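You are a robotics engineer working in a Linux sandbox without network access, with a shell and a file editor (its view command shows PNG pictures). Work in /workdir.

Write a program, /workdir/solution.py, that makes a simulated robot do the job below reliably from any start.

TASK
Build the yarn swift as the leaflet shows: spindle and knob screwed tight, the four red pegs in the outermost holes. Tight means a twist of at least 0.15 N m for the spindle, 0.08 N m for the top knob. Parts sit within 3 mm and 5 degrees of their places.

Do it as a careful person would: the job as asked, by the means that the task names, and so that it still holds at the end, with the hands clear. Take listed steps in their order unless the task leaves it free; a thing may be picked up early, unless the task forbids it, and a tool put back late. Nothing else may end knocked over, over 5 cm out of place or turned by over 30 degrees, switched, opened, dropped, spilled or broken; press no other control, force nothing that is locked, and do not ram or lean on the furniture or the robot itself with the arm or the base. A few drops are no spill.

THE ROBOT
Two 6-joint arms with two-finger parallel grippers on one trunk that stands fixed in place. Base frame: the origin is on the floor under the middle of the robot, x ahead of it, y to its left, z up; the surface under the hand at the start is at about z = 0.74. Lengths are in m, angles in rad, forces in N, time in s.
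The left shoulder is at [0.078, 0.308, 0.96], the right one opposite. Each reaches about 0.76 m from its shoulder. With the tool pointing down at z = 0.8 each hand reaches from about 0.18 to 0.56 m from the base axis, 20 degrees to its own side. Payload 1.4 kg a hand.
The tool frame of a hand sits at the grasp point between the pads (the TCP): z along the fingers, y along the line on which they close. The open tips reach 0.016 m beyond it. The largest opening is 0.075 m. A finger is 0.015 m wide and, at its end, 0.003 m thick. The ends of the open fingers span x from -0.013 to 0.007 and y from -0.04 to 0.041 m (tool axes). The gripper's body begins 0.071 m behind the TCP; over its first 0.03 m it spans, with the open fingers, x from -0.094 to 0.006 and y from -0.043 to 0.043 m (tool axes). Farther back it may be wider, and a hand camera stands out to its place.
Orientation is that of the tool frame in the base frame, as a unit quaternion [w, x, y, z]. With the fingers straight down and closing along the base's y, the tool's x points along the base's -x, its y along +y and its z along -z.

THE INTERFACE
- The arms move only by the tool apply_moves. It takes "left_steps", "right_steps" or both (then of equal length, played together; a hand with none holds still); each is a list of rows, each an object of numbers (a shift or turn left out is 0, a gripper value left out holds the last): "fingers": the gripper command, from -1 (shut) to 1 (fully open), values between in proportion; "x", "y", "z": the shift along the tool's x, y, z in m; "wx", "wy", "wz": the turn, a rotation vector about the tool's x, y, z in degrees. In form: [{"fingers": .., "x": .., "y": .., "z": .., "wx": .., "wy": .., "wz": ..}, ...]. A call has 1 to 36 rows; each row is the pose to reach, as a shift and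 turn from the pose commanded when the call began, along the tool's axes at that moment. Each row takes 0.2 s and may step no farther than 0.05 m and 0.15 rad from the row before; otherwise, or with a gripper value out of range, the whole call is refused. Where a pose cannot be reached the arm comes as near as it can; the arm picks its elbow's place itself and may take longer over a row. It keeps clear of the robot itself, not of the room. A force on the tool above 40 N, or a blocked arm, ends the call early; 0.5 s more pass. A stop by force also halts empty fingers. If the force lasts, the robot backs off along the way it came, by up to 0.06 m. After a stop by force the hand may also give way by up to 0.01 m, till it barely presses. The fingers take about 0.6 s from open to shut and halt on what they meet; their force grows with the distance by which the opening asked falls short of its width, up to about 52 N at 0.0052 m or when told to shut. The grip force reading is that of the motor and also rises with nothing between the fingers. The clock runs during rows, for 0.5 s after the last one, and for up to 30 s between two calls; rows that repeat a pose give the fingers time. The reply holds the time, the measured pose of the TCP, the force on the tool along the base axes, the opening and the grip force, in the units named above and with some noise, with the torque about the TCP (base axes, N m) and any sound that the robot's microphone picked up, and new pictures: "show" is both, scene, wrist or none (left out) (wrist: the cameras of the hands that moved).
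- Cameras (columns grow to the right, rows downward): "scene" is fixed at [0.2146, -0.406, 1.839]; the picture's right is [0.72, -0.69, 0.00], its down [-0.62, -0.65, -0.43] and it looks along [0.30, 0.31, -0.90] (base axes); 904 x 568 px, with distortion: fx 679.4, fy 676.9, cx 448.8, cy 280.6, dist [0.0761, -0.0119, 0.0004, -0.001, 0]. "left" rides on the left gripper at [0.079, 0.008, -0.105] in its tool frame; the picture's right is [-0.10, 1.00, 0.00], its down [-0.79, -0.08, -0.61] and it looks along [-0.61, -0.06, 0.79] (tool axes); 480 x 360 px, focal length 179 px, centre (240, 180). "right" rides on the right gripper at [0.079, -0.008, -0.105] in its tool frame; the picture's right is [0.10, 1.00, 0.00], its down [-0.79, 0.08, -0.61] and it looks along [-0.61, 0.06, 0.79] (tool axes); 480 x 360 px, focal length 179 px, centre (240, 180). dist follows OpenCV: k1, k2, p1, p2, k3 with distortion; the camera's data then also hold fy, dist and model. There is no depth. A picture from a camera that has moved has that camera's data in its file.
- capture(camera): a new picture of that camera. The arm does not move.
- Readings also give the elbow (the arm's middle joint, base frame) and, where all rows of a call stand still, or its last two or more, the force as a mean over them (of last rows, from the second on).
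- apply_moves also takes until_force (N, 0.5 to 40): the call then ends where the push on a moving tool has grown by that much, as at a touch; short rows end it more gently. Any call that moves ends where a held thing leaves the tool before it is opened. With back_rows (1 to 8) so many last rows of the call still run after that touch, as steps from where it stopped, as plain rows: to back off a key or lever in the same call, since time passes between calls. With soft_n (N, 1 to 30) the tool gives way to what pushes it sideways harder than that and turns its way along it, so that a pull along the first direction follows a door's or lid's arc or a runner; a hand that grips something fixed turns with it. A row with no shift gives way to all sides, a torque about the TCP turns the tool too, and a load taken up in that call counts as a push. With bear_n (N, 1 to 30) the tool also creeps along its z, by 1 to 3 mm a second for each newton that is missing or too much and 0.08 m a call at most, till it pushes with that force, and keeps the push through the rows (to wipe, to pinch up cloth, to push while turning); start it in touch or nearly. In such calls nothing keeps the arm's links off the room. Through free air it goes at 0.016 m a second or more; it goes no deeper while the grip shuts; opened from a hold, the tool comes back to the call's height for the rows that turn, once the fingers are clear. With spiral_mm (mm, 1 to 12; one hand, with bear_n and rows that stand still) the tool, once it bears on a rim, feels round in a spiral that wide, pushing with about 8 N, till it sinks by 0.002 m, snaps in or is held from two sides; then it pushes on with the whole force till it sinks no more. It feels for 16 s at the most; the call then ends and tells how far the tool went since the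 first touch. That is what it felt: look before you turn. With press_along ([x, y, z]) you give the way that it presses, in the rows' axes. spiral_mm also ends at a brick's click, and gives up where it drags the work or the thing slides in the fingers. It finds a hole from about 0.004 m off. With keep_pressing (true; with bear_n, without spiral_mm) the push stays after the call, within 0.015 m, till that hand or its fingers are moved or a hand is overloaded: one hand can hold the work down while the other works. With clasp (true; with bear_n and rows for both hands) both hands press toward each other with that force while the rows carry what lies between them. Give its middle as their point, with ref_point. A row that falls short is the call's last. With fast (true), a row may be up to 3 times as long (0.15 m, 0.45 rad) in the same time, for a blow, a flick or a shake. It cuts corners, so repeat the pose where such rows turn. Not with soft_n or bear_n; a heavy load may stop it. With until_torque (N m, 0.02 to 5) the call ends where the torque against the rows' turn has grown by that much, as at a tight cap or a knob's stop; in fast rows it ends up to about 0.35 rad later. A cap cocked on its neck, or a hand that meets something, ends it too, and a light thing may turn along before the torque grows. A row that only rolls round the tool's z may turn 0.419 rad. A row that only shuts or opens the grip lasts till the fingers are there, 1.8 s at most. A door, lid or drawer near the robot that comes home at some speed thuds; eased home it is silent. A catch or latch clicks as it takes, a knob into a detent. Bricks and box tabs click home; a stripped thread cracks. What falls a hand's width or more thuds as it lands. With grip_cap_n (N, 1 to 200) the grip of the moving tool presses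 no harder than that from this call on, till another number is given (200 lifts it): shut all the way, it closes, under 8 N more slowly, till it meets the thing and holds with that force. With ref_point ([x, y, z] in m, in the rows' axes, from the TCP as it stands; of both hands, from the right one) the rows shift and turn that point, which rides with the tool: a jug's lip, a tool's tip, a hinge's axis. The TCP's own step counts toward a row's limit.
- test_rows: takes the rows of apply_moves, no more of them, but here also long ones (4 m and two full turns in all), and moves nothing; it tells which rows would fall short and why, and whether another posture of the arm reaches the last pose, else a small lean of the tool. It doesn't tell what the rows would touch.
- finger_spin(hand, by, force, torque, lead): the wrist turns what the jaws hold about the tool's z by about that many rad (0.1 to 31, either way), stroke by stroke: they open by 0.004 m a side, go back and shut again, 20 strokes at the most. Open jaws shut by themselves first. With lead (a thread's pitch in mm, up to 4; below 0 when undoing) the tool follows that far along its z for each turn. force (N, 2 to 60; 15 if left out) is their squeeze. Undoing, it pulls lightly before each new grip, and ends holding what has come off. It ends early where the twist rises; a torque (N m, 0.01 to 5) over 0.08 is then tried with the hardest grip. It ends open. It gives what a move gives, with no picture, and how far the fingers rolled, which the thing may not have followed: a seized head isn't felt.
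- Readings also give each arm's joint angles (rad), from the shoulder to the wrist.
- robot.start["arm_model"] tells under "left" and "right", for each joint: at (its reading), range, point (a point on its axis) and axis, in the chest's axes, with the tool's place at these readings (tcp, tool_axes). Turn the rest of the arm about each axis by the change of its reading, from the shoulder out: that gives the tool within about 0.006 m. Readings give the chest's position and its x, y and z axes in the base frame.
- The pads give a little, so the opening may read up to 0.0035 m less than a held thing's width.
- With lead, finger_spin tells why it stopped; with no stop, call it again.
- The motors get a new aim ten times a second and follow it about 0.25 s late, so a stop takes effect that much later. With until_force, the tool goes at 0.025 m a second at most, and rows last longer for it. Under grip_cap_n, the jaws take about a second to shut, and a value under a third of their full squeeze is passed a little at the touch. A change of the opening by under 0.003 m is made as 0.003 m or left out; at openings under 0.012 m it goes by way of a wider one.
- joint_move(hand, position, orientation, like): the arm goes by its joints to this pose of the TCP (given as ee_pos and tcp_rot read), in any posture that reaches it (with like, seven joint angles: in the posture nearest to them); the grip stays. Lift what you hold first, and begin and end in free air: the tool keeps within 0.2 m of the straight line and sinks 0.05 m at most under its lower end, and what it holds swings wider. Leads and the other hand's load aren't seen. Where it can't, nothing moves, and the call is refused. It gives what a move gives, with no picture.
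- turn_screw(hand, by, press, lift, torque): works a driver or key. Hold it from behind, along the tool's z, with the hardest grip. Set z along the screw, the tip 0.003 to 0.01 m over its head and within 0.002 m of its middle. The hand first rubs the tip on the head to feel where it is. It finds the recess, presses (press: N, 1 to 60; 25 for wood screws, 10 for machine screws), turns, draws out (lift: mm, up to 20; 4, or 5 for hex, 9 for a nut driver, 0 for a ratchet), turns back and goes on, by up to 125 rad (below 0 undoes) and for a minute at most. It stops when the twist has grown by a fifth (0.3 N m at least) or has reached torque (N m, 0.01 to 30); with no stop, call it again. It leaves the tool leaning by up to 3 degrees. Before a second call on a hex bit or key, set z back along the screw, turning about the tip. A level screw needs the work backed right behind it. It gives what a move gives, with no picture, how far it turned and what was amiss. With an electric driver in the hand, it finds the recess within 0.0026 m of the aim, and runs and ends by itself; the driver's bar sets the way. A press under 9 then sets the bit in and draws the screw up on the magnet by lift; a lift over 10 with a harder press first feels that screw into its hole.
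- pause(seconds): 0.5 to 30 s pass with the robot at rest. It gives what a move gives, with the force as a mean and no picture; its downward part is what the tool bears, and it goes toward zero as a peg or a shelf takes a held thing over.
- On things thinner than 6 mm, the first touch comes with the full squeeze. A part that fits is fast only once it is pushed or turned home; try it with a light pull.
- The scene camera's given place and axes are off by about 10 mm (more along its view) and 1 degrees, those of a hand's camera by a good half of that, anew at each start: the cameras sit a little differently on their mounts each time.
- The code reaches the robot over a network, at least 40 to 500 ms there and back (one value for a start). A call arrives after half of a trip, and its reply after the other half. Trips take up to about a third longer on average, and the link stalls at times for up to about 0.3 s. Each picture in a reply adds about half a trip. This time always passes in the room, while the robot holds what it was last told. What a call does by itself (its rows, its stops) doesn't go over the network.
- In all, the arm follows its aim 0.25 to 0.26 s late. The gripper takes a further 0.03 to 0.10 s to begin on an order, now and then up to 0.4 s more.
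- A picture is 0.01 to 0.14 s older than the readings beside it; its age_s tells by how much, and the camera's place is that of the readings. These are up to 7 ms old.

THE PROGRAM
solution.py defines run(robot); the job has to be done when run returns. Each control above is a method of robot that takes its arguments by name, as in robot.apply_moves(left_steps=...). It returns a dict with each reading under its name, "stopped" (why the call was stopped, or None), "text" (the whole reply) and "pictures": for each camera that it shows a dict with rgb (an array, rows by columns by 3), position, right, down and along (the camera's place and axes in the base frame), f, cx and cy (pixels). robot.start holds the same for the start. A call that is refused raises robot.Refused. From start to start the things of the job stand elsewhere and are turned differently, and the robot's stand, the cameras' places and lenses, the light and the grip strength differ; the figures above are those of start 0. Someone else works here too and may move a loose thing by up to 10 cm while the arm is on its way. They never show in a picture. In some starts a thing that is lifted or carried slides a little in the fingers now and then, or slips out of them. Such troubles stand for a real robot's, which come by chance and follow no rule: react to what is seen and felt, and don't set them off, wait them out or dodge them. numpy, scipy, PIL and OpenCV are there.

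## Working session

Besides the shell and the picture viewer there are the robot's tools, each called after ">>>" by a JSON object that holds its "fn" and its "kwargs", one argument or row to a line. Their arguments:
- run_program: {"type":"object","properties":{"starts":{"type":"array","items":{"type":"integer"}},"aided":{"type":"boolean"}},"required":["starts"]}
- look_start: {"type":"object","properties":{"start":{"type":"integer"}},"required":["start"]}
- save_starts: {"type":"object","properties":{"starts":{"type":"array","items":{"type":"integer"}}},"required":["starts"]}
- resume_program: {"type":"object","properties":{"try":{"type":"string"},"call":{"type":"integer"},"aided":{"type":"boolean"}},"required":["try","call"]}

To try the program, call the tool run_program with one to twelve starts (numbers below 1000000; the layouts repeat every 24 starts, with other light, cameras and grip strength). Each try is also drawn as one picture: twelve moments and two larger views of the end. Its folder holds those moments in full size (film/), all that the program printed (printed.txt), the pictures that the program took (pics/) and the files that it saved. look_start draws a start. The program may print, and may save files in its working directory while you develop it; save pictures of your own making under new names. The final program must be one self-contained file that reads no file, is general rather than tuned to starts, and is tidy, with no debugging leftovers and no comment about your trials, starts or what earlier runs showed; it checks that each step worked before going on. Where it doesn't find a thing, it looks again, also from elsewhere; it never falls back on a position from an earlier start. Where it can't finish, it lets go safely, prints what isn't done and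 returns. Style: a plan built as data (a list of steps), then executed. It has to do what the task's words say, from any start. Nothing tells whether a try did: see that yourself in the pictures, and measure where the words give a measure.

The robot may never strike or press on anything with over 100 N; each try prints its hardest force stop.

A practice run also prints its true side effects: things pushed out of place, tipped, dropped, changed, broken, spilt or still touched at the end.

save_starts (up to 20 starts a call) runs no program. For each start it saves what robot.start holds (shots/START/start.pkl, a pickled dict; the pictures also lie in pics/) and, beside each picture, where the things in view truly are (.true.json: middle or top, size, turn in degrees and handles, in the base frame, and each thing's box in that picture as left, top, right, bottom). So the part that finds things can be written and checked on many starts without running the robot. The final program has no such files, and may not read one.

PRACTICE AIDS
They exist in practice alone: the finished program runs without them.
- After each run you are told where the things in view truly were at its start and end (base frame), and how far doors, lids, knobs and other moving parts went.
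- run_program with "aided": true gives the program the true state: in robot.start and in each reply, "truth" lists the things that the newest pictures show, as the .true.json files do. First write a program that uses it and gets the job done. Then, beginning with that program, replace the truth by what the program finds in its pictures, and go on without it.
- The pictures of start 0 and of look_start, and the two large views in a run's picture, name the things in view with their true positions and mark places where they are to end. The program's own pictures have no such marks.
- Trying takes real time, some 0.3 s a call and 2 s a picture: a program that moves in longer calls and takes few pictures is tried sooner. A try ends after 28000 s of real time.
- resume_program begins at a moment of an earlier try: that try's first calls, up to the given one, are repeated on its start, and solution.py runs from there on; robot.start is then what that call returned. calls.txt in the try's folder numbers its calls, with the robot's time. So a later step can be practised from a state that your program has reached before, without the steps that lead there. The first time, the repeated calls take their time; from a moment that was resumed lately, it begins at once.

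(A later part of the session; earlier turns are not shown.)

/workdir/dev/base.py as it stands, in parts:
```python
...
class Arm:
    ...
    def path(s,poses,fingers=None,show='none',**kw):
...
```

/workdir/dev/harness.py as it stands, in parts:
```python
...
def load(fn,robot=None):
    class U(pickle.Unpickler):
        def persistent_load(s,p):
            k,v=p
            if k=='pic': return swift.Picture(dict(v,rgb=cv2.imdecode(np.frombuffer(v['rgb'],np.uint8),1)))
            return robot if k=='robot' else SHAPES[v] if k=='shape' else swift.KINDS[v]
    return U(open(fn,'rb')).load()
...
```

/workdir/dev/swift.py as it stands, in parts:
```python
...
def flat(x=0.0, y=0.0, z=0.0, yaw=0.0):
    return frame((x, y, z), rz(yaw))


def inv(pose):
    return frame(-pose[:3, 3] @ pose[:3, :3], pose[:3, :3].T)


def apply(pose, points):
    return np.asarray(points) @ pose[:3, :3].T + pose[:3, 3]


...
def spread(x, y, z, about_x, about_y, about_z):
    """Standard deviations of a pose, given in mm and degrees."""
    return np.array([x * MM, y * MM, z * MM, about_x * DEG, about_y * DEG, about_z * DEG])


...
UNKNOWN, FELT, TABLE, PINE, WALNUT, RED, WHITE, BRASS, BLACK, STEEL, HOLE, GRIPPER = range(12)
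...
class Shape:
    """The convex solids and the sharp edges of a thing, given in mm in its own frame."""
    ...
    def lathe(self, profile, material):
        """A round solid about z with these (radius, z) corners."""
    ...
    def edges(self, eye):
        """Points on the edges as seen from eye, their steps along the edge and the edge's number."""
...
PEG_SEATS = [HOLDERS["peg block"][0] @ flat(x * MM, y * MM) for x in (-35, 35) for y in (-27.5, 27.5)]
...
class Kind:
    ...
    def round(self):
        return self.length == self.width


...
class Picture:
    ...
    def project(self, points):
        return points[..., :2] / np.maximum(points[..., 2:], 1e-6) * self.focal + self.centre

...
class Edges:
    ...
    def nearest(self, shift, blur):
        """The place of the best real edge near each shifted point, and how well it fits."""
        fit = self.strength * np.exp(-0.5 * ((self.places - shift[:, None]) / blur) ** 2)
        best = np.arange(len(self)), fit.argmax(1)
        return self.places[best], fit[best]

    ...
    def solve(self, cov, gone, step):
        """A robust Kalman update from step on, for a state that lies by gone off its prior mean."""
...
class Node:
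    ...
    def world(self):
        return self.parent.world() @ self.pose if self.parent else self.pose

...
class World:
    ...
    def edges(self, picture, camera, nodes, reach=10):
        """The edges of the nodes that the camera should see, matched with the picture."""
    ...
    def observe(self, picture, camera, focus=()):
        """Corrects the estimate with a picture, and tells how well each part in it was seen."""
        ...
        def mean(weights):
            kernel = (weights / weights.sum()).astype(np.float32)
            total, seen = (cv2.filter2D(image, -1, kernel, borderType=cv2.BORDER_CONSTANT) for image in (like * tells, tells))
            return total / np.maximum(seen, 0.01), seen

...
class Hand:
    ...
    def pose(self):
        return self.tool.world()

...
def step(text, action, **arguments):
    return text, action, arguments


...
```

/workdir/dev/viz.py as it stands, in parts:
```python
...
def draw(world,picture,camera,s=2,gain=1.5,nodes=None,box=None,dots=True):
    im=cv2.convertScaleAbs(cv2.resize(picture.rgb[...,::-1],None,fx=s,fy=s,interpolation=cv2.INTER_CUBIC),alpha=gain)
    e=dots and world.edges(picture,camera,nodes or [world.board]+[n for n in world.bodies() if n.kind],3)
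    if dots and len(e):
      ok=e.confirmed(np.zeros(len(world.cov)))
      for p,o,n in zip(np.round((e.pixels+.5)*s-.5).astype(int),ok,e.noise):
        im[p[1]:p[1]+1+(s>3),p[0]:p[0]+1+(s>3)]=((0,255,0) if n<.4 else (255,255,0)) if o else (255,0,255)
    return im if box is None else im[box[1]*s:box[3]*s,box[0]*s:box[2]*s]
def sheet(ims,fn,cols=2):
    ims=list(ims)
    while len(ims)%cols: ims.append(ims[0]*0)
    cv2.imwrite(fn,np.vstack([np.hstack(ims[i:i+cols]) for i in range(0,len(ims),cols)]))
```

View /workdir/tmp/w.png

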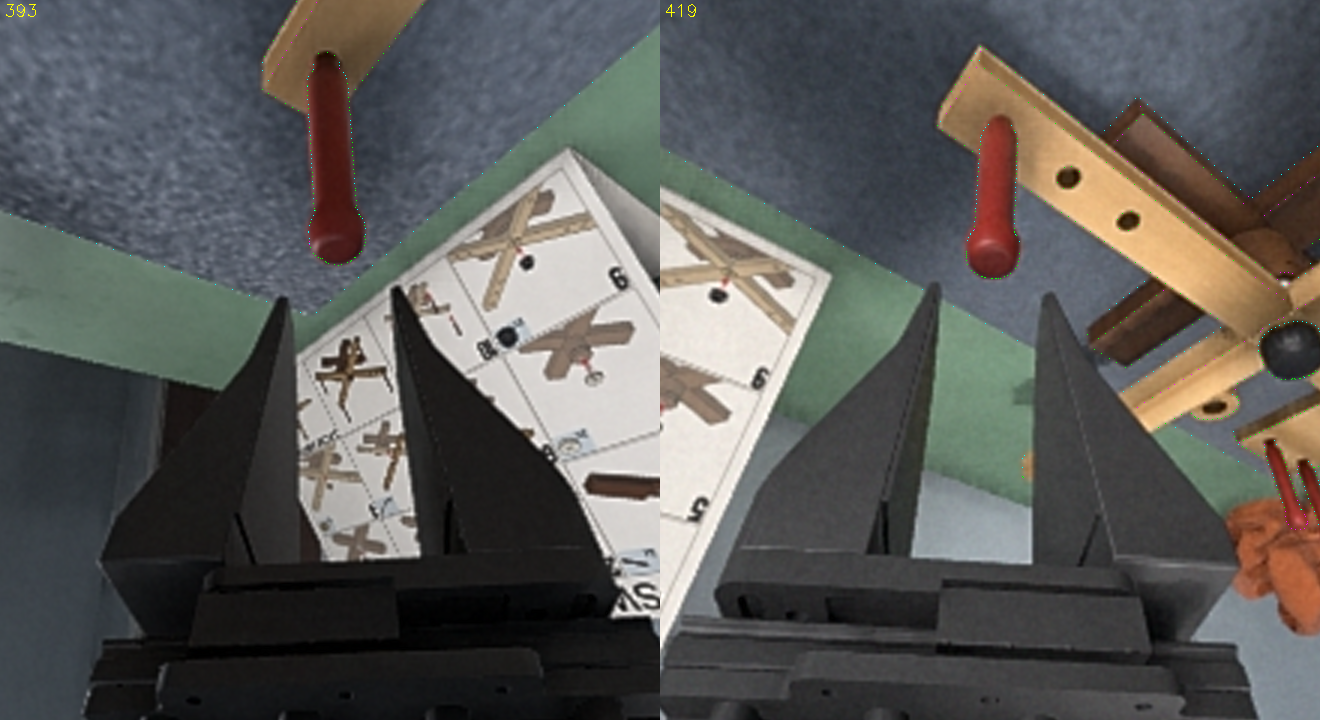

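```bash
cd /workdir && cat dev/viz.py && python - <<'E'
import json,glob
t=json.load(open(glob.glob('shots/0/pics/*scene*.true.json')[0]))
t=t['things'] if isinstance(t,dict) else t
for x in t: print({k:v for k,v in x.items() if k!='box'})
E
cat > tmp/pg.py <<'E'
import sys,glob; sys.path.insert(0,'/workdir/dev')
from harness import *
from swift import *
from viz import *
ims=[]
for run,n in (('27',393),('29',513),('32',400),('40',519),('45',422),('27',419)):
    W,pic,cam,focus=load(f'/workdir/runs/042_start{run}/obs/{n:04d}.pkl')
    peg=[k for k in W.nodes if k.name=='peg 1'][0]
    peg.known=False;W.observe(pic,cam,[peg.parent]);peg.known=True
    peg.pose=flat(peg.pose[0,3],0,.004)
    c=pic.project(apply(inv(cam.world())@peg.world(),[0,0,.06])).astype(int)
    ims.append(draw(W,pic,cam,7,1.5,nodes=[peg,peg.parent],box=[c[0]-30,c[1]-48,c[0]+30,c[1]+48]).copy())
sheet(ims,'/workdir/tmp/w.png',3)
E
python tmp/pg.py
```

```text
import cv2,numpy as np
def draw(world,picture,camera,s=2,gain=1.5,nodes=None,box=None,dots=True):
    im=cv2.convertScaleAbs(cv2.resize(picture.rgb[...,::-1],None,fx=s,fy=s,interpolation=cv2.INTER_CUBIC),alpha=gain)
    e=dots and world.edges(picture,camera,nodes or [world.board]+[n for n in world.bodies() if n.kind],3)
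    if dots and len(e):
      ok=e.confirmed(np.zeros(len(world.cov)))
      for p,o,n in zip(np.round((e.pixels+.5)*s-.5).astype(int),ok,e.noise):
        im[p[1]:p[1]+1+(s>3),p[0]:p[0]+1+(s>3)]=((0,255,0) if n<.4 else (255,255,0)) if o else (255,0,255)
    return im if box is None else im[box[1]*s:box[3]*s,box[0]*s:box[2]*s]
def sheet(ims,fn,cols=2):
    ims=list(ims)
    while len(ims)%cols: ims.append(ims[0]*0)
    cv2.imwrite(fn,np.vstack([np.hstack(ims[i:i+cols]) for i in range(0,len(ims),cols)]))
{'name': 'studded foot', 'centre': [0.495, -0.001, 0.763], 'size': [0.24, 0.04, 0.031], 'yaw': -89.0, 'tilt': 0, 'foot_top_z': [0.748, 0.779]}
{'name': 'cross foot', 'centre': [0.493, -0.336, 0.758], 'size': [0.24, 0.04, 0.02], 'yaw': 1.0, 'tilt': 0, 'foot_top_z': [0.748, 0.768]}
{'name': 'wooden collar', 'centre': [0.575, -0.199, 0.768], 'size': [0.044, 0.044, 0.04], 'yaw': -89.0, 'tilt': 0, 'foot_top_z': [0.748, 0.788]}
{'name': 'bearing ring', 'centre': [0.549, -0.259, 0.752], 'size': [0.034, 0.034, 0.008], 'yaw': 30.0, 'tilt': 0, 'foot_top_z': [0.748, 0.756]}
{'name': 'lower arm', 'centre': [0.288, -0.006, 0.757], 'size': [0.42, 0.028, 0.018], 'yaw': -89.0, 'tilt': 0, 'foot_top_z': [0.748, 0.766]}
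{'name': 'upper arm', 'centre': [0.348, -0.005, 0.757], 'size': [0.42, 0.028, 0.018], 'yaw': -89.0, 'tilt': 0, 'foot_top_z': [0.748, 0.766]}
{'name': 'brass washer', 'centre': [0.322, -0.276, 0.758], 'size': [0.027, 0.027, 0.003], 'yaw': -89.0, 'tilt': 0, 'foot_top_z': [0.757, 0.76]}
{'name': 'skein peg', 'centre': [0.562, 0.326, 0.796], 'size': [0.014, 0.014, 0.096], 'yaw': -89.0, 'tilt': 0, 'foot_top_z': [0.748, 0.844]}
{'name': 'skein peg', 'centre': [0.492, 0.324, 0.796], 'size': [0.014, 0.014, 0.096], 'yaw': -89.0, 'tilt': 0, 'foot_top_z': [0.748, 0.844]}
{'name': 'skein peg', 'centre': [0.563, 0.271, 0.796], 'size': [0.014, 0.014, 0.096], 'yaw': -89.0, 'tilt': 0, 'foot_top_z': [0.748, 0.844]}
{'name': 'skein peg', 'centre': [0.493, 0.269, 0.796], 'size': [0.014, 0.014, 0.096], 'yaw': -89.0, 'tilt': 0, 'foot_top_z': [0.748, 0.844]}
{'name': 'spindle', 'centre': [0.565, 0.191, 0.788], 'size': [0.02, 0.02, 0.08], 'yaw': -89.0, 'tilt': 0, 'foot_top_z': [0.748, 0.828]}
{'name': 'top knob', 'centre': [0.466, -0.257, 0.757], 'size': [0.03, 0.03, 0.019], 'yaw': -89.0, 'tilt': 0, 'foot_top_z': [0.748, 0.767]}
{'name': 'tea towel', 'centre': [0.402, 0.501, 0.76], 'corners': [[0.481, 0.608, 0.742], [0.291, 0.536, 0.744], [0.348, 0.399, 0.752], [0.508, 0.473, 0.767]], 'top_z': 0.797, 'own_corners': [[0.445, 0.488, 0.741], [0.481, 0.608, 0.742], [0.404, 0.588, 0.742], [0.287, 0.444, 0.741]], 'lies_open': 0.24}
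{'name': 'work board', 'centre': [0.44, -0.003, 0.752], 'size': [0.74, 0.36, 0.025], 'yaw': -89.0, 'tilt': 0, 'foot_top_z': [0.74, 0.765]}
{'name': 'swift leaflet', 'centre': [0.745, -0.34, 0.873], 'size': [0.42, 0.193, 0.265], 'yaw': -90.0, 'tilt': 0, 'foot_top_z': [0.74, 1.005]}
```

View /workdir/tmp/w.png

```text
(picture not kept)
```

```bash
cd /workdir && cat > tmp/pg2.py <<'E'
import sys,glob; sys.path.insert(0,'/workdir/dev')
from harness import *
from swift import *
from viz import *
ims=[]
for run,n in (('27',378),('29',503),('40',505),('45',408),('27',404),('45',407),('40',504),('29',524)):
    W,pic,cam,focus=load(f'/workdir/runs/042_start{run}/obs/{n:04d}.pkl')
    W.observe(pic,cam,focus)
    peg=[k for k in W.nodes if k.name=='peg 1'][0]
    c=pic.project(apply(inv(cam.world())@peg.world(),[0,0,.045])).astype(int)
    ims.append(draw(W,pic,cam,6,1.5,nodes=[peg],box=[c[0]-28,c[1]-48,c[0]+28,c[1]+48]).copy())
sheet(ims,'/workdir/tmp/w.png',4)
E
python tmp/pg2.py
```

```text
(no output)
```

View /workdir/tmp/w.png

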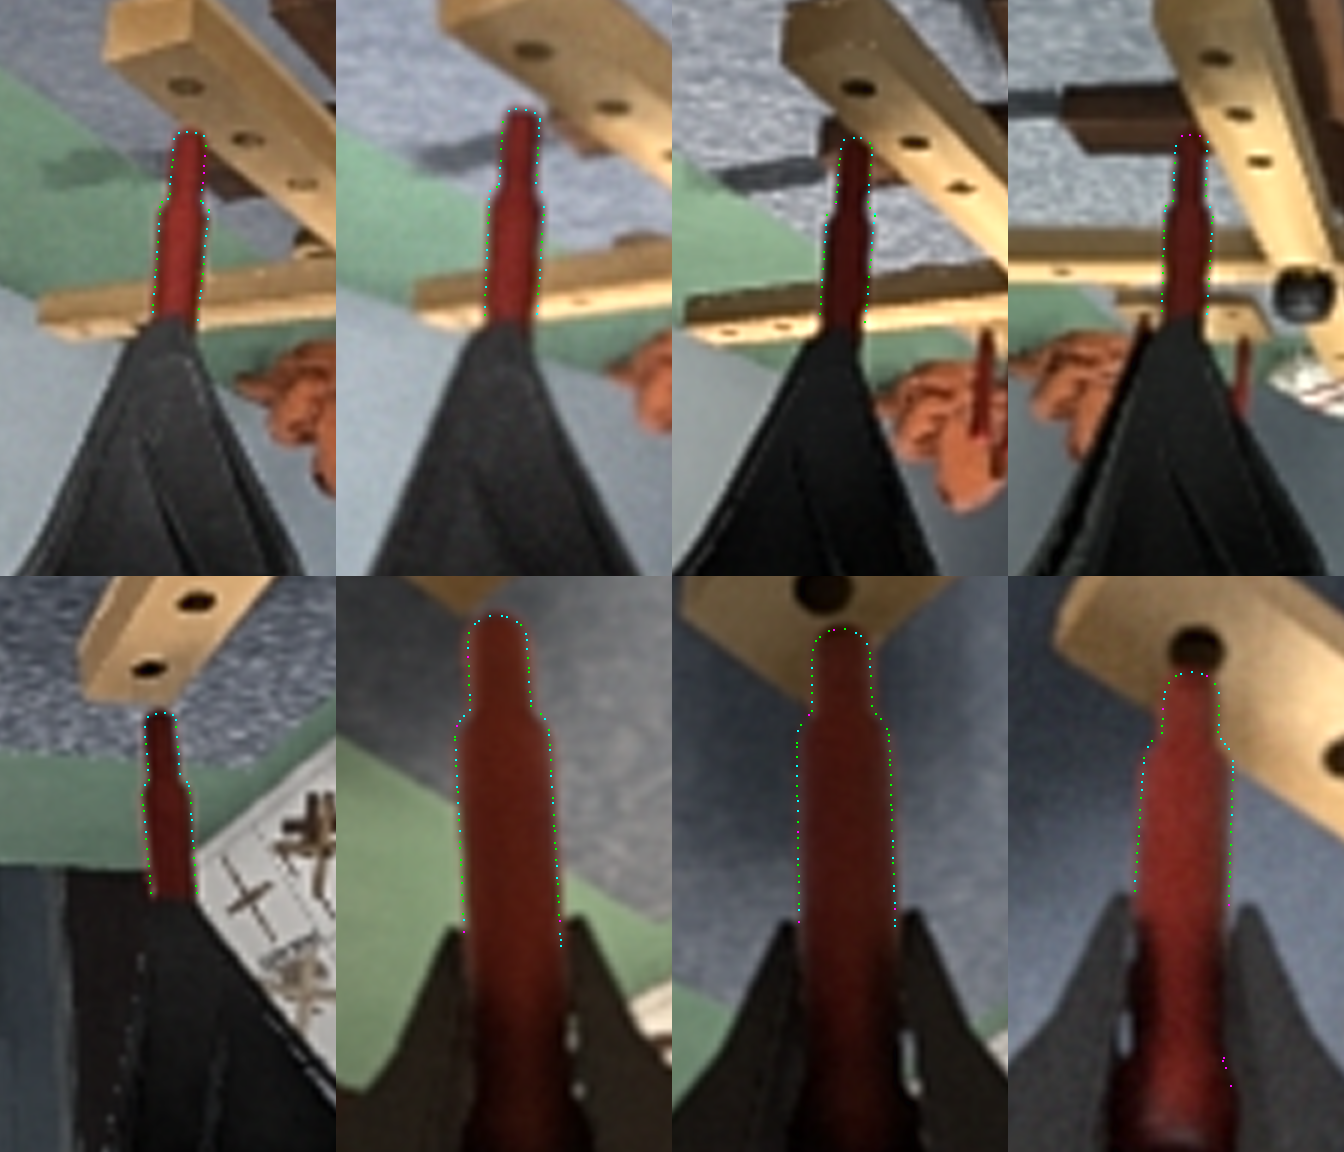

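```bash
cd /workdir && cat > tmp/pg3.py <<'E'
import sys,glob; sys.path.insert(0,'/workdir/dev')
from harness import *
from swift import *
from scipy.optimize import minimize
S=[]
for run,ns,nh in (('27',(393,419,398,399),(371,372,373)),('29',(513,539,518,519),(497,498,499)),('32',(400,425,405,406),(381,382,383)),('40',(519,546,524,525),(499,500,501)),('45',(422,427,428),(402,403,404))):
  for n in ns+nh:
    W,pic,cam,focus=load(f'/workdir/runs/042_start{run}/obs/{n:04d}.pkl')
    peg=[k for k in W.nodes if k.name=='peg 1'][0]
    peg.known=False;W.observe(pic,cam,[]);peg.known=True
    peg.pose=flat(np.sign(peg.pose[0,3])*.19,0,.004) if n in ns else PEG_SEATS[0]
    S.append((W,pic,cam,peg,n in ns))
def prof(p): return [(4.5,0),(4.5,p[0]),(p[1],p[2]),(p[3],p[4]),(p[5],p[6]),(p[7],p[8]),(p[9],p[10])]
def score(p,v=False):
    sh=Shape().lathe(prof(p),RED);tot=0
    for W,pic,cam,peg,a in S:
        peg.shape=sh;e=W.edges(pic,cam,[peg],3)
        cov=0*W.cov;cov[peg.states,peg.states]=np.diag(spread(.5,.5,.3,.4,.4,0)**2)
        z=np.zeros(len(cov));step,_=e.solve(cov,z,z)
        pl,fit=e.nearest(e.slopes@step,.5)
        s=fit.mean()-.002*((step[peg.states][:5]/spread(.5,.5,.3,.4,.4,1)[:5])**2).sum();tot+=s
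        if v: print(a,len(e),round(s,2),step[peg.states]*1e3)
    return tot/len(S)
p=np.array([18,6.8,21,5.8,81,7.6,87,7.5,93,5.5,96.]);st=np.array([2,.3,2,.3,2,.3,2,.3,1,1,.7])
best=score(p);print(best)
for it in range(4):
    for i in range(len(p)):
        for sg in (1,-1):
            q=p.copy();q[i]+=sg*st[i]
            if not np.all(np.diff([z for r,z in prof(q)])>0): continue
            s=score(q)
            if s>best: p,best=q,s;break
    print(best,p,flush=True);st*=.75
score(p,True)
E
timeout 560 python tmp/pg3.py
```

```text
0.7161734701900324
0.7753070966627752 [18.   6.8 23.   5.8 79.   7.9 87.   7.8 93.   5.5 96. ]
0.7904921172549 [19.5   6.8  23.    5.8  79.    8.12 87.    7.58 93.75  5.5  96.  ]
0.8017361856013486 [20.62  6.97 24.12  5.8  80.12  8.12 87.    7.41 93.75  5.5  96.  ]
0.8052306530388728 [20.62  6.97 23.28  5.8  79.28  8.12 87.    7.41 93.75  5.5  96.  ]
True 106 0.69 [ 0.03 -0.54 -0.03 -2.   -5.89  0.  ]
True 91 0.89 [-0.28 -0.08  0.26  4.68 -1.38  0.  ]
True 91 0.89 [-0.41  0.14  0.27  4.29 -1.96  0.  ]
True 117 0.92 [-0.31 -0.14  0.31 -2.23 -5.27  0.  ]
False 74 0.87 [-0.11  0.23 -0.08 -2.9  -1.4   0.  ]
False 70 0.89 [ 0.02  0.08 -0.41 -4.77  0.1   0.  ]
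False 49 0.86 [-0.17  0.22  0.01 -6.06 -2.57  0.  ]
True 116 0.67 [-0.16  0.54 -0.02  3.25  5.44  0.  ]
True 91 0.89 [ 0.41 -0.08  0.22 -5.89 -5.54  0.  ]
True 87 0.87 [ 0.45  0.04  0.25 -3.09 -1.05  0.  ]
True 126 0.83 [ 0.38  0.41  0.34  4.62 -1.16  0.  ]
False 89 0.73 [-0.09 -0.01 -0.21  1.27  3.82  0.  ]
False 107 0.77 [-0.05  0.2  -0.08  5.55  0.75  0.  ]
False 122 0.75 [ 0.05  0.16  0.3   1.57 -5.36  0.  ]
True 104 0.68 [-0.66  0.18  0.02  5.08  3.88  0.  ]
True 84 0.85 [-0.06 -0.1   0.03  4.95 -2.07  0.  ]
True 88 0.89 [-0.35 -0.13  0.03  3.28 -1.74  0.  ]
True 110 0.8 [-0.19 -0.48  0.21  0.28 -3.24  0.  ]
False 81 0.86 [ 0.05  0.28 -0.06 -1.87  1.65  0.  ]
False 92 0.74 [ 0.46 -0.25 -0.35 -8.25 -1.    0.  ]
False 92 0.73 [ 0.35  0.05 -0.44 -5.74  3.6   0.  ]
True 105 0.74 [-0.08  0.36 -0.06  1.76 -0.89  0.  ]
True 84 0.89 [-0.05  0.09  0.21 -4.67  5.26  0.  ]
True 86 0.9 [-0.1  -0.16  0.12 -3.95 -1.57  0.  ]
True 112 0.88 [-0.24 -0.03  0.34  1.28  3.23  0.  ]
False 84 0.74 [-0.04 -0.07  0.06 -1.53 -0.55  0.  ]
False 98 0.73 [ 0.25 -0.07 -0.06  0.09 -0.21  0.  ]
False 120 0.67 [ 0.99  0.36  0.11  0.77 -8.16  0.  ]
True 109 0.76 [ 0.87 -0.58 -0.13 -6.14 -7.64  0.  ]
True 94 0.94 [ 0.21  0.07  0.22 -2.22  2.17  0.  ]
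True 126 0.84 [0.42 0.32 0.24 0.68 0.08 0.  ]
False 91 0.76 [-0.04  0.28 -0.11  5.22  3.34  0.  ]
False 100 0.73 [-0.22  0.4  -0.18  8.81  3.8   0.  ]
False 128 0.72 [-0.22 -0.14 -0.23  1.93  2.59  0.  ]
```

```bash
cd /workdir && ls runs | tail -40; grep -il "peg" runs/0[23]*/printed.txt runs/04[01]*/printed.txt | head -20; ls tmp | head -80
```

```text
014_start1
014_start9
015_start9
016_start9
017_start9
018_start9
019_start9
020_start9
021_start9
022_start9
023_start9
024_start9
025_start9
026_start9
027_start9
028_start9
029_start9
030_start9
031_start9
032_start9
033_start9
034_start9
035_start9
036_start9
037_start9
038_start9
039_start9
040_start9
041_start1
041_start14
041_start19
041_start5
042_start24
042_start27
042_start29
042_start32
042_start36
042_start40
042_start43
042_start45
runs/020_start9/printed.txt
runs/021_start9/printed.txt
runs/022_start9/printed.txt
runs/039_start9/printed.txt
runs/040_start9/printed.txt
a.png
a.py
all0.png
all1.png
b.py
body.pkl
crop.py
errfit.py
errfit2.py
fing.pkl
fing2.pkl
finger.py
finger2.py
kin.py
leaf.png
means.pkl
pg.py
pg2.py
pg3.py
poses1.pkl
poses8.pkl
poses9.pkl
s1.png
s2.png
sheet.py
sol_fit.py
src_v1
t.py
t1.py
t2.py
t3.py
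t4.py
t5.py
t6.py
t7.py
t8.py
t9.py
w.png
w1.png
x.pkl
```

```bash
cd /workdir && for s in 24 36 43; do echo "### $s"; grep -n '^==\|^!!\|!! ' runs/042_start$s/trace.txt | sed 's/.*!!/!!/' | cut -c1-220; done
```

```text
### 24
2:== 0 find the parts @0 t=0
18:== 1 lay the cross foot into the studded foot @19 t=70
30:== 2 set the spindle on the stud @34 t=98
45:== 3 screw the spindle tight @57 t=149
57:== 4 put the collar on @162 t=367
74:== 5 put the bearing ring on @199 t=447
87:== 6 put the lower arm on @218 t=475
103:== 7 lay the upper arm into the lower one @242 t=517
!! 7 @295 the upper arm does not go home in fit>bring>place>sink [([526, 0, 857], 1.0, 1)]
126:== 7 lay the upper arm into the lower one @295 t=664
!! 7 @345 the upper arm does not go home in fit>bring>place>sink [([528, -1, 858], 1.0, 1)]
145:== 7 lay the upper arm into the lower one @345 t=811
!! 7 @396 the upper arm does not go home in fit>bring>place>sink [([530, -1, 858], 2.0, 2)]
### 36
2:== 0 find the parts @0 t=0
15:== 1 lay the cross foot into the studded foot @15 t=58
28:== 2 set the spindle on the stud @33 t=95
40:== 3 screw the spindle tight @47 t=121
51:== 4 put the collar on @132 t=313
64:== 5 put the bearing ring on @157 t=360
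81:== 6 put the lower arm on @184 t=415
!! 6 @206 the studded foot is not where it was in mount>fit>bring>place>sink>sight [([436, 51, 764], -92.0, 0)]
94:== 6 put the lower arm on @206 t=461
!! 6 @225 not found: studded foot in recover>find [([234, 449, 967], 29.0, 28)]
116:== 6 put the lower arm on @225 t=540
!! 6 @245 not found: studded foot in recover>find [([234, 447, 967], 29.0, 31)]
### 43
2:== 0 find the parts @0 t=0
13:== 1 lay the cross foot into the studded foot @11 t=38
35:== 2 set the spindle on the stud @58 t=142
47:== 3 screw the spindle tight @73 t=168
58:== 4 put the collar on @160 t=353
!! 4 @166 the collar is not where it was in fit>bring>place>sight [([437, 151, 874], -97.0, 4)]
66:== 4 put the collar on @166 t=365
!! 4 @182 not found: collar in recover>find [([434, 155, 788], -81.0, 0)]
79:== 4 put the collar on @182 t=396
!! 4 @201 not found: collar in recover>find [([434, 155, 788], -81.0, 0)]
```

```bash
cd /workdir && head -c 2500 runs/022_start9/printed.txt; echo; echo ------; head -c 2500 runs/021_start9/printed.txt; echo -----; sed -n 103,126p runs/042_start24/trace.txt | cut -c1-330
```

```text
29 10.000000000000012
0 51 5.8 [-2.5  0.7 -2.3] ([0.48, 0.001, 0.814], 164.0, 0) ([0.48, 0.001, 0.763], -90.0, 0)
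      [-3.2   1.8   0.5  -0.18 -0.06  0.04] 0.009
1 55 6.0 [-2.9 -2.4 -2.5] ([0.48, 0.002, 0.813], -31.0, 0) ([0.48, 0.002, 0.763], -90.0, 0)
      [-7.3   5.3   0.8  -0.04 -0.02  0.05] 0.009
2 59 5.2 [-0.9 -3.6 -0.6] ([0.48, 0.003, 0.813], 133.0, 0) ([0.48, 0.003, 0.763], -90.0, 0)
      [ 5.9  -3.4   1.3  -0.11  0.01  0.04] 0.009
3 63 4.9 [-1.9  0.7 -1.3] ([0.48, 0.003, 0.812], -63.0, 0) ([0.48, 0.003, 0.763], -90.0, 0)
      [ 1.1  -1.2   2.   -0.13  0.07  0.05] 0.0087
4 67 4.2 [-0.7 -0.6  2.3] ([0.48, 0.003, 0.811], 102.0, 0) ([0.48, 0.003, 0.763], -90.0, 0)
      [-4.    3.    2.5  -0.11  0.05  0.05] 0.009
70 studd [-1, 0, 0] cross [-1, 0, 0] lower [-1, 0, 0] upper [-1, 0, 0] colla [0, -1, 0] ring [-2, -2, 0] washe [-2, 0, 0] knob [-1, -1, 1] spind [-1, 0, 1] peg 1 [1, 1, 0] peg 2 [1, 1, 0] peg 3 [71, 1, 0] peg 4 [66, -4, 0]

------
[ 1.6 -0.5  6.1  1.4 -7.7  0. ] [ 1.7  -0.6   2.7   0.14  0.19 -0.01] ([0.484, -0.001, 0.814], -120.0, 0)
[ 1.2  0.1  6.2 -1.1  7.6  0. ] [ 3.3  -1.5   5.1   0.03  0.05  0.02] ([0.481, 0.001, 0.814], -120.0, 1)
[ 0.8 -0.1  6.   0.2 11.1 -0. ] [-4.2   3.1   3.7  -0.07 -0.12  0.05] ([0.481, 0.001, 0.814], -146.0, 0) 0.12365008097975863
[ 0.9 -0.3  5.7 -4.   8.3  0. ] [-6.1   3.7   3.4   0.   -0.09  0.09] ([0.481, 0.001, 0.814], -171.0, 0) 0.10211670034978902
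[ 0.8 -0.3  5.6 -4.9  9.   0. ] [ 1.6  -1.4   7.4   0.02 -0.1   0.05] ([0.481, 0.001, 0.814], 164.0, 0) 0.06603596625703378
46 studd [0, 0, -1] cross [-1, 0, 0] lower [-1, 0, 0] upper [-1, 0, 0] colla [0, 0, 0] ring [-2, -2, 0] washe [-2, 0, 0] knob [-1, -1, 1] spind [-1, -1, 0] peg 1 [1, 1, 0] peg 2 [1, 1, 0] peg 3 [1, 1, 0] peg 4 [-4, -4, 0]
-----
== 7 lay the upper arm into the lower one @242 t=517
  carry left 1.84 False;   look[243] all 0.88 tool [ 0.1  0.9 -1.3 -3.9  1.3 -1.9] upper arm 184 0.89
   look[244] all 0.86 tool [ 0.3  0.5 -0.4 -1.7  0.  -1.9] upper arm 187 0.91
   look[245] all 0.85 tool [-0.2  0.2 -0.  -0.7  1.2  0.3] upper arm 187 0.91
   look[247] all 0.86 tool [ 0.2 -0.5  0.4  1.4  1.9  0.8] upper arm 158 0.91
   look[248] all 0.94 tool [ 2.5 -1.8  1.1  0.9  5.   4. ] lower arm 262 0.97 upper arm 200 0.90
   look[249] all 0.93 tool [ 0.6 -0.3  0.  -0.7  0.3  2.2] lower arm 276 0.97 upper arm 152 0.88
  30.3(0.2,0.3);   look[252] all 0.95 tool [-0.4  0.  -1.6  1.2 -1.6 -0.6] lower arm 281 0.98 upper arm 151 0.89
  31.5(0.3,-0.1);  32.4(0.5,-1.5);  32.1(0.2,-0.1);   look[256] all 0.93 tool [ 0.1  0.4  0.4 -0.   2.1 -1.8] lower arm 281 0.96 upper arm 150 0.87
  31.6(0.6,-0.7);  31.7(-0.4,0.2);  31.6(0.9,-0.1);   look[260] all 0.79 tool [ 1.8  0.3 -1.6  3.1  6.3 -1.5] lower arm 112 0.81 upper arm 145 0.73
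   look[261] all 0.93 tool [  1.4   5.4   1.9 -10.8   9.1  -7.5] lower arm 279 0.96 upper arm 151 0.83
  witness [-0.9, 0.5, 32.2, 4.0, 6.0, -1.0];  31.4(0.8,-0.4);  32.5(0.1,1.0);  32.6(0.8,-0.1);   look[265] all 0.90 tool [ 0.5  0.6 -0.2 -1.3  4.1 -0.7] lower arm 278 0.95 upper arm 151 0.70 STRAYED
  32.6(-0.4,0.5);  30.9(0.6,1.3);  31.1(0.2,-1.0);   look[269] all 0.91 tool [ 1.4 -1.3 -0.6  2.3  1.1  2.4] lower arm 274 0.95 upper arm 151 0.71
  31.2(-2.6,0.1);  31.1(1.6,-0.3);  30.9(-0.1,-1.1);   look[273] all 0.90 tool [ 0.6 -0.5 -0.1  0.3 -0.1 -0.6] lower arm 278 0.95 upper arm 151 0.70
  31.1(-0.4,0.3);  31.2(1.4,-1.2);  31.2(-1.9,-0.2);   look[277] all 0.77 tool [-0.3  0.   0.1  0.3 -1.2 -2. ] lower arm 109 0.82 upper arm 145 0.66
   look[278] all 0.91 tool [ 0.3  1.  -0.  -2.6  3.  -1.4] lower arm 281 0.96 upper arm 151 0.70
  witness [-0.4, -0.7, 31.2, 6.4, -17.8, -4.8];  31.0(0.3,0.6);  30.4(-0.2,1.5);  30.6(-0.6,3.3);   look[282] all 0.90 tool [-0.5  1.5  0.2 -0.3  1.3 -4.2] lower arm 282 0.95 upper arm 148 0.69
  30.3(1.9,0.3);  30.4(-0.2,-1.3);  30.3(0.1,1.5);   look[286] all 0.90 tool [ 0.1  0.1  0.  -1.5 -0.  -1.9] lower arm 278 0.97 upper arm 151 0.72
  30.2(0.2,-2.7);  30.4(-1.9,0.6);  30.1(1.3,-0.7);   look[290] all 0.90 tool [ 0.3  0.2 -0.2 -0.2  0.7 -0.6] lower arm 281 0.93 upper arm 151 0.72
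  30.0(0.4,-1.5);  30.5(-1.1,0.7);  30.5(1.3,-1.0);   look[294] all 0.75 tool [ 0.2 -0.  -0.  -0.2 -1.  -1. ] studded foot 37 0.65 STRAYED lower arm 106 0.80 upper arm 147 0.68
   look[295] all 0.90 tool [ -1.2   0.5   0.8  -6.9  -3.5 -10.6] lower arm 273 0.94 upper arm 152 0.72 STRAYED
  witness [2.1, 1.4, 33.0, 1.1, 17.2, 2.3];  30.3(-2.2,-1.5);!! 7 @295 the upper arm does not go home in fit>bring>place>sink [([526, 0, 857], 1.0, 1)]

== 7 lay the upper arm into the lower one @295 t=664
```

```bash
cd /workdir && sed -n 2,18p runs/042_start24/trace.txt | cut -c1-330; python dev/show.py 042_start24 243 252 -s 2 -c 2 -b 0,0,480,280
```

```text
== 0 find the parts @0 t=0
   look[3] all 0.77 tool [ 3.2  2.5 -1.5  8.1 -5.1  3.1]
   look[4] all 0.94 tool [-2.9 -1.2  1.8 -2.8 -7.2  7.2]
   look[5] all 0.93 tool [-5.1 -6.   0.9  7.1 -6.4  3.2]
   look[8] all 0.82 tool [ -6.6  -2.7   0.2 -12.6  20.4 -10. ]
   look[9] all 0.84 tool [ 1.6  1.2  0.5 -6.5  5.3  3.2]
   look[10] all 0.93 tool [ 4.3 -2.   1.4 -8.   3.2  3.2]
   look[11] all 0.89 tool [ 1.8 -2.   0.6 -5.7  7.   8.3]
   look[13] all 0.85 tool [ 0.3 -1.5  0.1  0.3  1.   0.4]
   look[14] all 0.87 tool [-1.6 -0.7  0.3  1.7 -3.3  0.3]
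   look[16] all 0.85 tool [ 0.3 -0.2 -0.5  1.3  2.3 -1.8]
   look[18] all 0.92 tool [ 0.6 -0.9 -0.1  1.3  4.1  3.4]
   look[19] all 0.86 tool [-0.7 -0.7  0.1 -1.2 -5.  -0.5]

   truth [([288, -6, 757], -89.0, 0)] foot [([495, -1, 763], -89.0, 0)] studd [0, -1, 0] cross [-3, -2, 0] lower [-1, 1, 0] upper [0, 36, 0] colla [-2, -2, 0] ring [-2, -1, 0] washe [-3, 1, 0] knob [-2, -1, 0] spind [2, -2, 0] peg 1 [2, -1, 0] peg 2 [2, -1, 0] peg 3 [3, -1, 0] peg 4 [3, -2, 0]

== 1 lay the cross foot into the studded foot @19 t=70
243 {'board': (36, 1.0), 'studded foot': (117, 0.95), 'cross foot': (60, 0.87), 'lower arm': (157, 0.96), 'upper arm': (184, 0.89), 'ring': (27, 0.74), 'spindle': (37, 0.43)}
252 {'peg block': (69, 0.99), 'studded foot': (110, 0.98), 'cross foot': (35, 1.0), 'lower arm': (281, 0.98), 'upper arm': (151, 0.89), 'knob': (76, 1.0), 'peg 1': (42, 0.86), 'peg 3': (68, 0.87), 'peg 4': (37, 0.92)}
```

View /workdir/tmp/w.png

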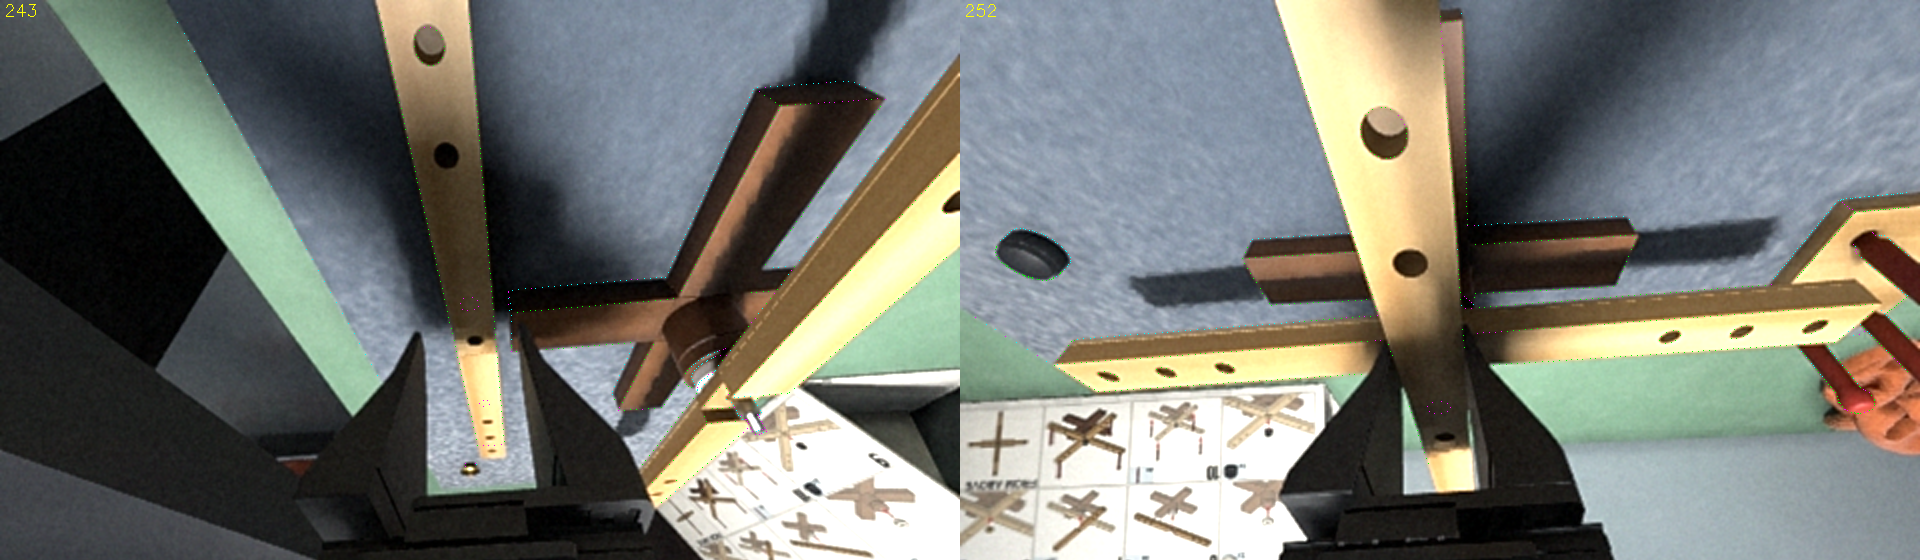

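```bash
cd /workdir && cat > tmp/d1.py <<'E'
import sys,glob; sys.path.insert(0,'/workdir/dev')
from harness import *
from swift import *
for f in sorted(glob.glob('/workdir/runs/042_start24/obs/*.pkl'))[:13]:
    W,pic,cam,focus=load(f)
    print(f[-8:-4],cam.parent.name,[k.name for k in W.nodes if k.kind and not k.known])
E
python tmp/d1.py; sed -n 81,100p runs/042_start36/trace.txt | cut -c1-330;  sed -n 58,66p runs/042_start43/trace.txt | cut -c1-330; python dev/show.py 042_start36 189 190 192 206 -s 2 -c 2 -b 0,0,480,300; cp tmp/w.png tmp/w1.png;  python dev/show.py 042_start43 163 165 166 -s 2 -c 3 -b 90,20,390,320
```

```text
0003 right ['studded foot', 'cross foot', 'lower arm', 'upper arm', 'collar', 'ring', 'washer', 'knob', 'spindle', 'peg 1', 'peg 2', 'peg 3', 'peg 4']
0004 right ['lower arm', 'upper arm', 'washer', 'peg 1', 'peg 2', 'peg 3', 'peg 4']
0005 right ['lower arm', 'upper arm', 'washer', 'peg 1', 'peg 2', 'peg 3', 'peg 4']
0008 left ['lower arm', 'washer', 'peg 1', 'peg 2', 'peg 3', 'peg 4']
0009 left ['lower arm', 'washer']
0010 left ['lower arm', 'washer']
0011 left ['lower arm', 'washer']
0013 right ['lower arm', 'washer']
0014 right ['lower arm', 'washer']
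0016 left ['washer']
0018 right ['washer']
0019 right ['washer']
0020 right []
== 6 put the lower arm on @184 t=415
  carry left 1.37 False;   look[186] all 0.94 tool [ 1.8  0.2 -0.3 -1.8  7.9 -3.8] lower arm 180 0.99
   look[187] all 0.94 tool [ 0.3 -1.1 -0.5  1.   3.3  4.6] lower arm 179 0.99
   look[188] all 0.95 tool [ 0.6 -0.4 -0.1  1.6 -0.9  2.3] lower arm 171 0.96
   look[190] all 0.94 tool [ 0.7 -0.5  0.5  0.6  4.3 -1. ] lower arm 137 0.96
   look[191] all 0.96 tool [-0.6 -1.5  0.2  0.5  5.5  0.9] studded foot 0 0.00 lower arm 141 0.95
   look[192] all 0.97 tool [-0.4 -0.4  0.6  1.1  0.2 -0.1] studded foot 0 0.00 lower arm 143 0.95
   look[193] all 0.95 tool [-0.2 -0.5  0.4  1.9 -0.5  0.1] studded foot 0 0.00 lower arm 142 0.94
  23.9(-1.5,1.6);  21.4(-1.9,1.4);   look[197] all 0.93 tool [ 0.1 -0.1 -0.8 -2.   2.1 -0.6] studded foot 7 0.00 lower arm 141 0.98
  22.3(-1.7,2.1);  22.5(1.0,-0.6);  22.5(0.9,-0.2);   look[201] all 0.94 tool [0.4 0.  0.1 1.2 0.5 0.4] studded foot 0 0.00 lower arm 142 0.96
  22.2(0.7,0.6);  22.1(0.0,-0.2);  14.9(-0.3,1.6);  2.7(-1.0,0.5);   look[206] all 0.92 tool [ 0.5  0.1  0.1 -0.4  1.8  1.4] studded foot 21 0.29 lower arm 136 0.94
!! 6 @206 the studded foot is not where it was in mount>fit>bring>place>sink>sight [([436, 51, 764], -92.0, 0)]

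== 6 put the lower arm on @206 t=461
   look[209] all 0.90 tool [-1.2  0.   0.9  0.4 -3.6 -1.9] lower arm 121 0.78 STRAYED
   look[210] all 0.86 tool [ 0.6 -1.1  0.  -0.2  3.7  0.8]
   [211]  the left upper arm leant on something, up to 9 N
   [212]  the left upper arm leant on something, up to 9 N
   look[212] all 0.87 tool [ 0.9 -1.1  0.4 -0.6  2.   1.8]
   [213]  the left upper arm leant on something, up to 8 N
== 4 put the collar on @160 t=353
  carry left 1.37 False;   look[161] all 0.90 tool [ 1.4  0.7  0.5 -3.   5.4  0.2] collar 157 0.96
   look[162] all 0.89 tool [ 0.6 -0.1  1.   0.6  1.2  0.4] collar 178 0.96
   look[163] all 0.78 tool [0.6 0.4 0.5 2.2 1.3 1.6] collar 200 0.81
   look[165] all 0.78 tool [ 1.1 -0.3  1.  -2.9  3.1  0.2] collar 145 0.71
   look[166] all 0.76 tool [ 0.9 -1.4 -0.4  1.6  3.3  3.4] studded foot 132 1.00 collar 131 0.29
!! 4 @166 the collar is not where it was in fit>bring>place>sight [([437, 151, 874], -97.0, 4)]

== 4 put the collar on @166 t=365
188 {'board': (54, 0.91), 'studded foot': (56, 0.95), 'cross foot': (66, 0.97), 'lower arm': (171, 0.96), 'upper arm': (153, 0.95)}
190 {'board': (52, 0.88), 'studded foot': (59, 1.0), 'cross foot': (84, 0.92), 'lower arm': (137, 0.96), 'upper arm': (152, 0.92)}
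192 {'board': (66, 1.0), 'cross foot': (144, 0.97), 'lower arm': (143, 0.95), 'upper arm': (189, 0.99)}
206 {'board': (64, 0.97), 'cross foot': (168, 0.96), 'lower arm': (136, 0.94), 'upper arm': (196, 0.99), 'spindle': (47, 0.66)}
163 {'board': (55, 0.65), 'studded foot': (56, 0.89), 'collar': (200, 0.8), 'ring': (79, 0.65), 'knob': (37, 0.95)}
165 {'board': (62, 0.77), 'studded foot': (35, 0.94), 'cross foot': (29, 0.86), 'collar': (145, 0.71), 'ring': (83, 0.65), 'knob': (55, 1.0)}
166 {'board': (70, 0.97), 'spindle holder': (110, 0.97), 'studded foot': (132, 1.0), 'cross foot': (64, 0.77), 'collar': (131, 0.29), 'ring': (33, 0.76), 'knob': (60, 1.0), 'spindle': (111, 0.57)}
```

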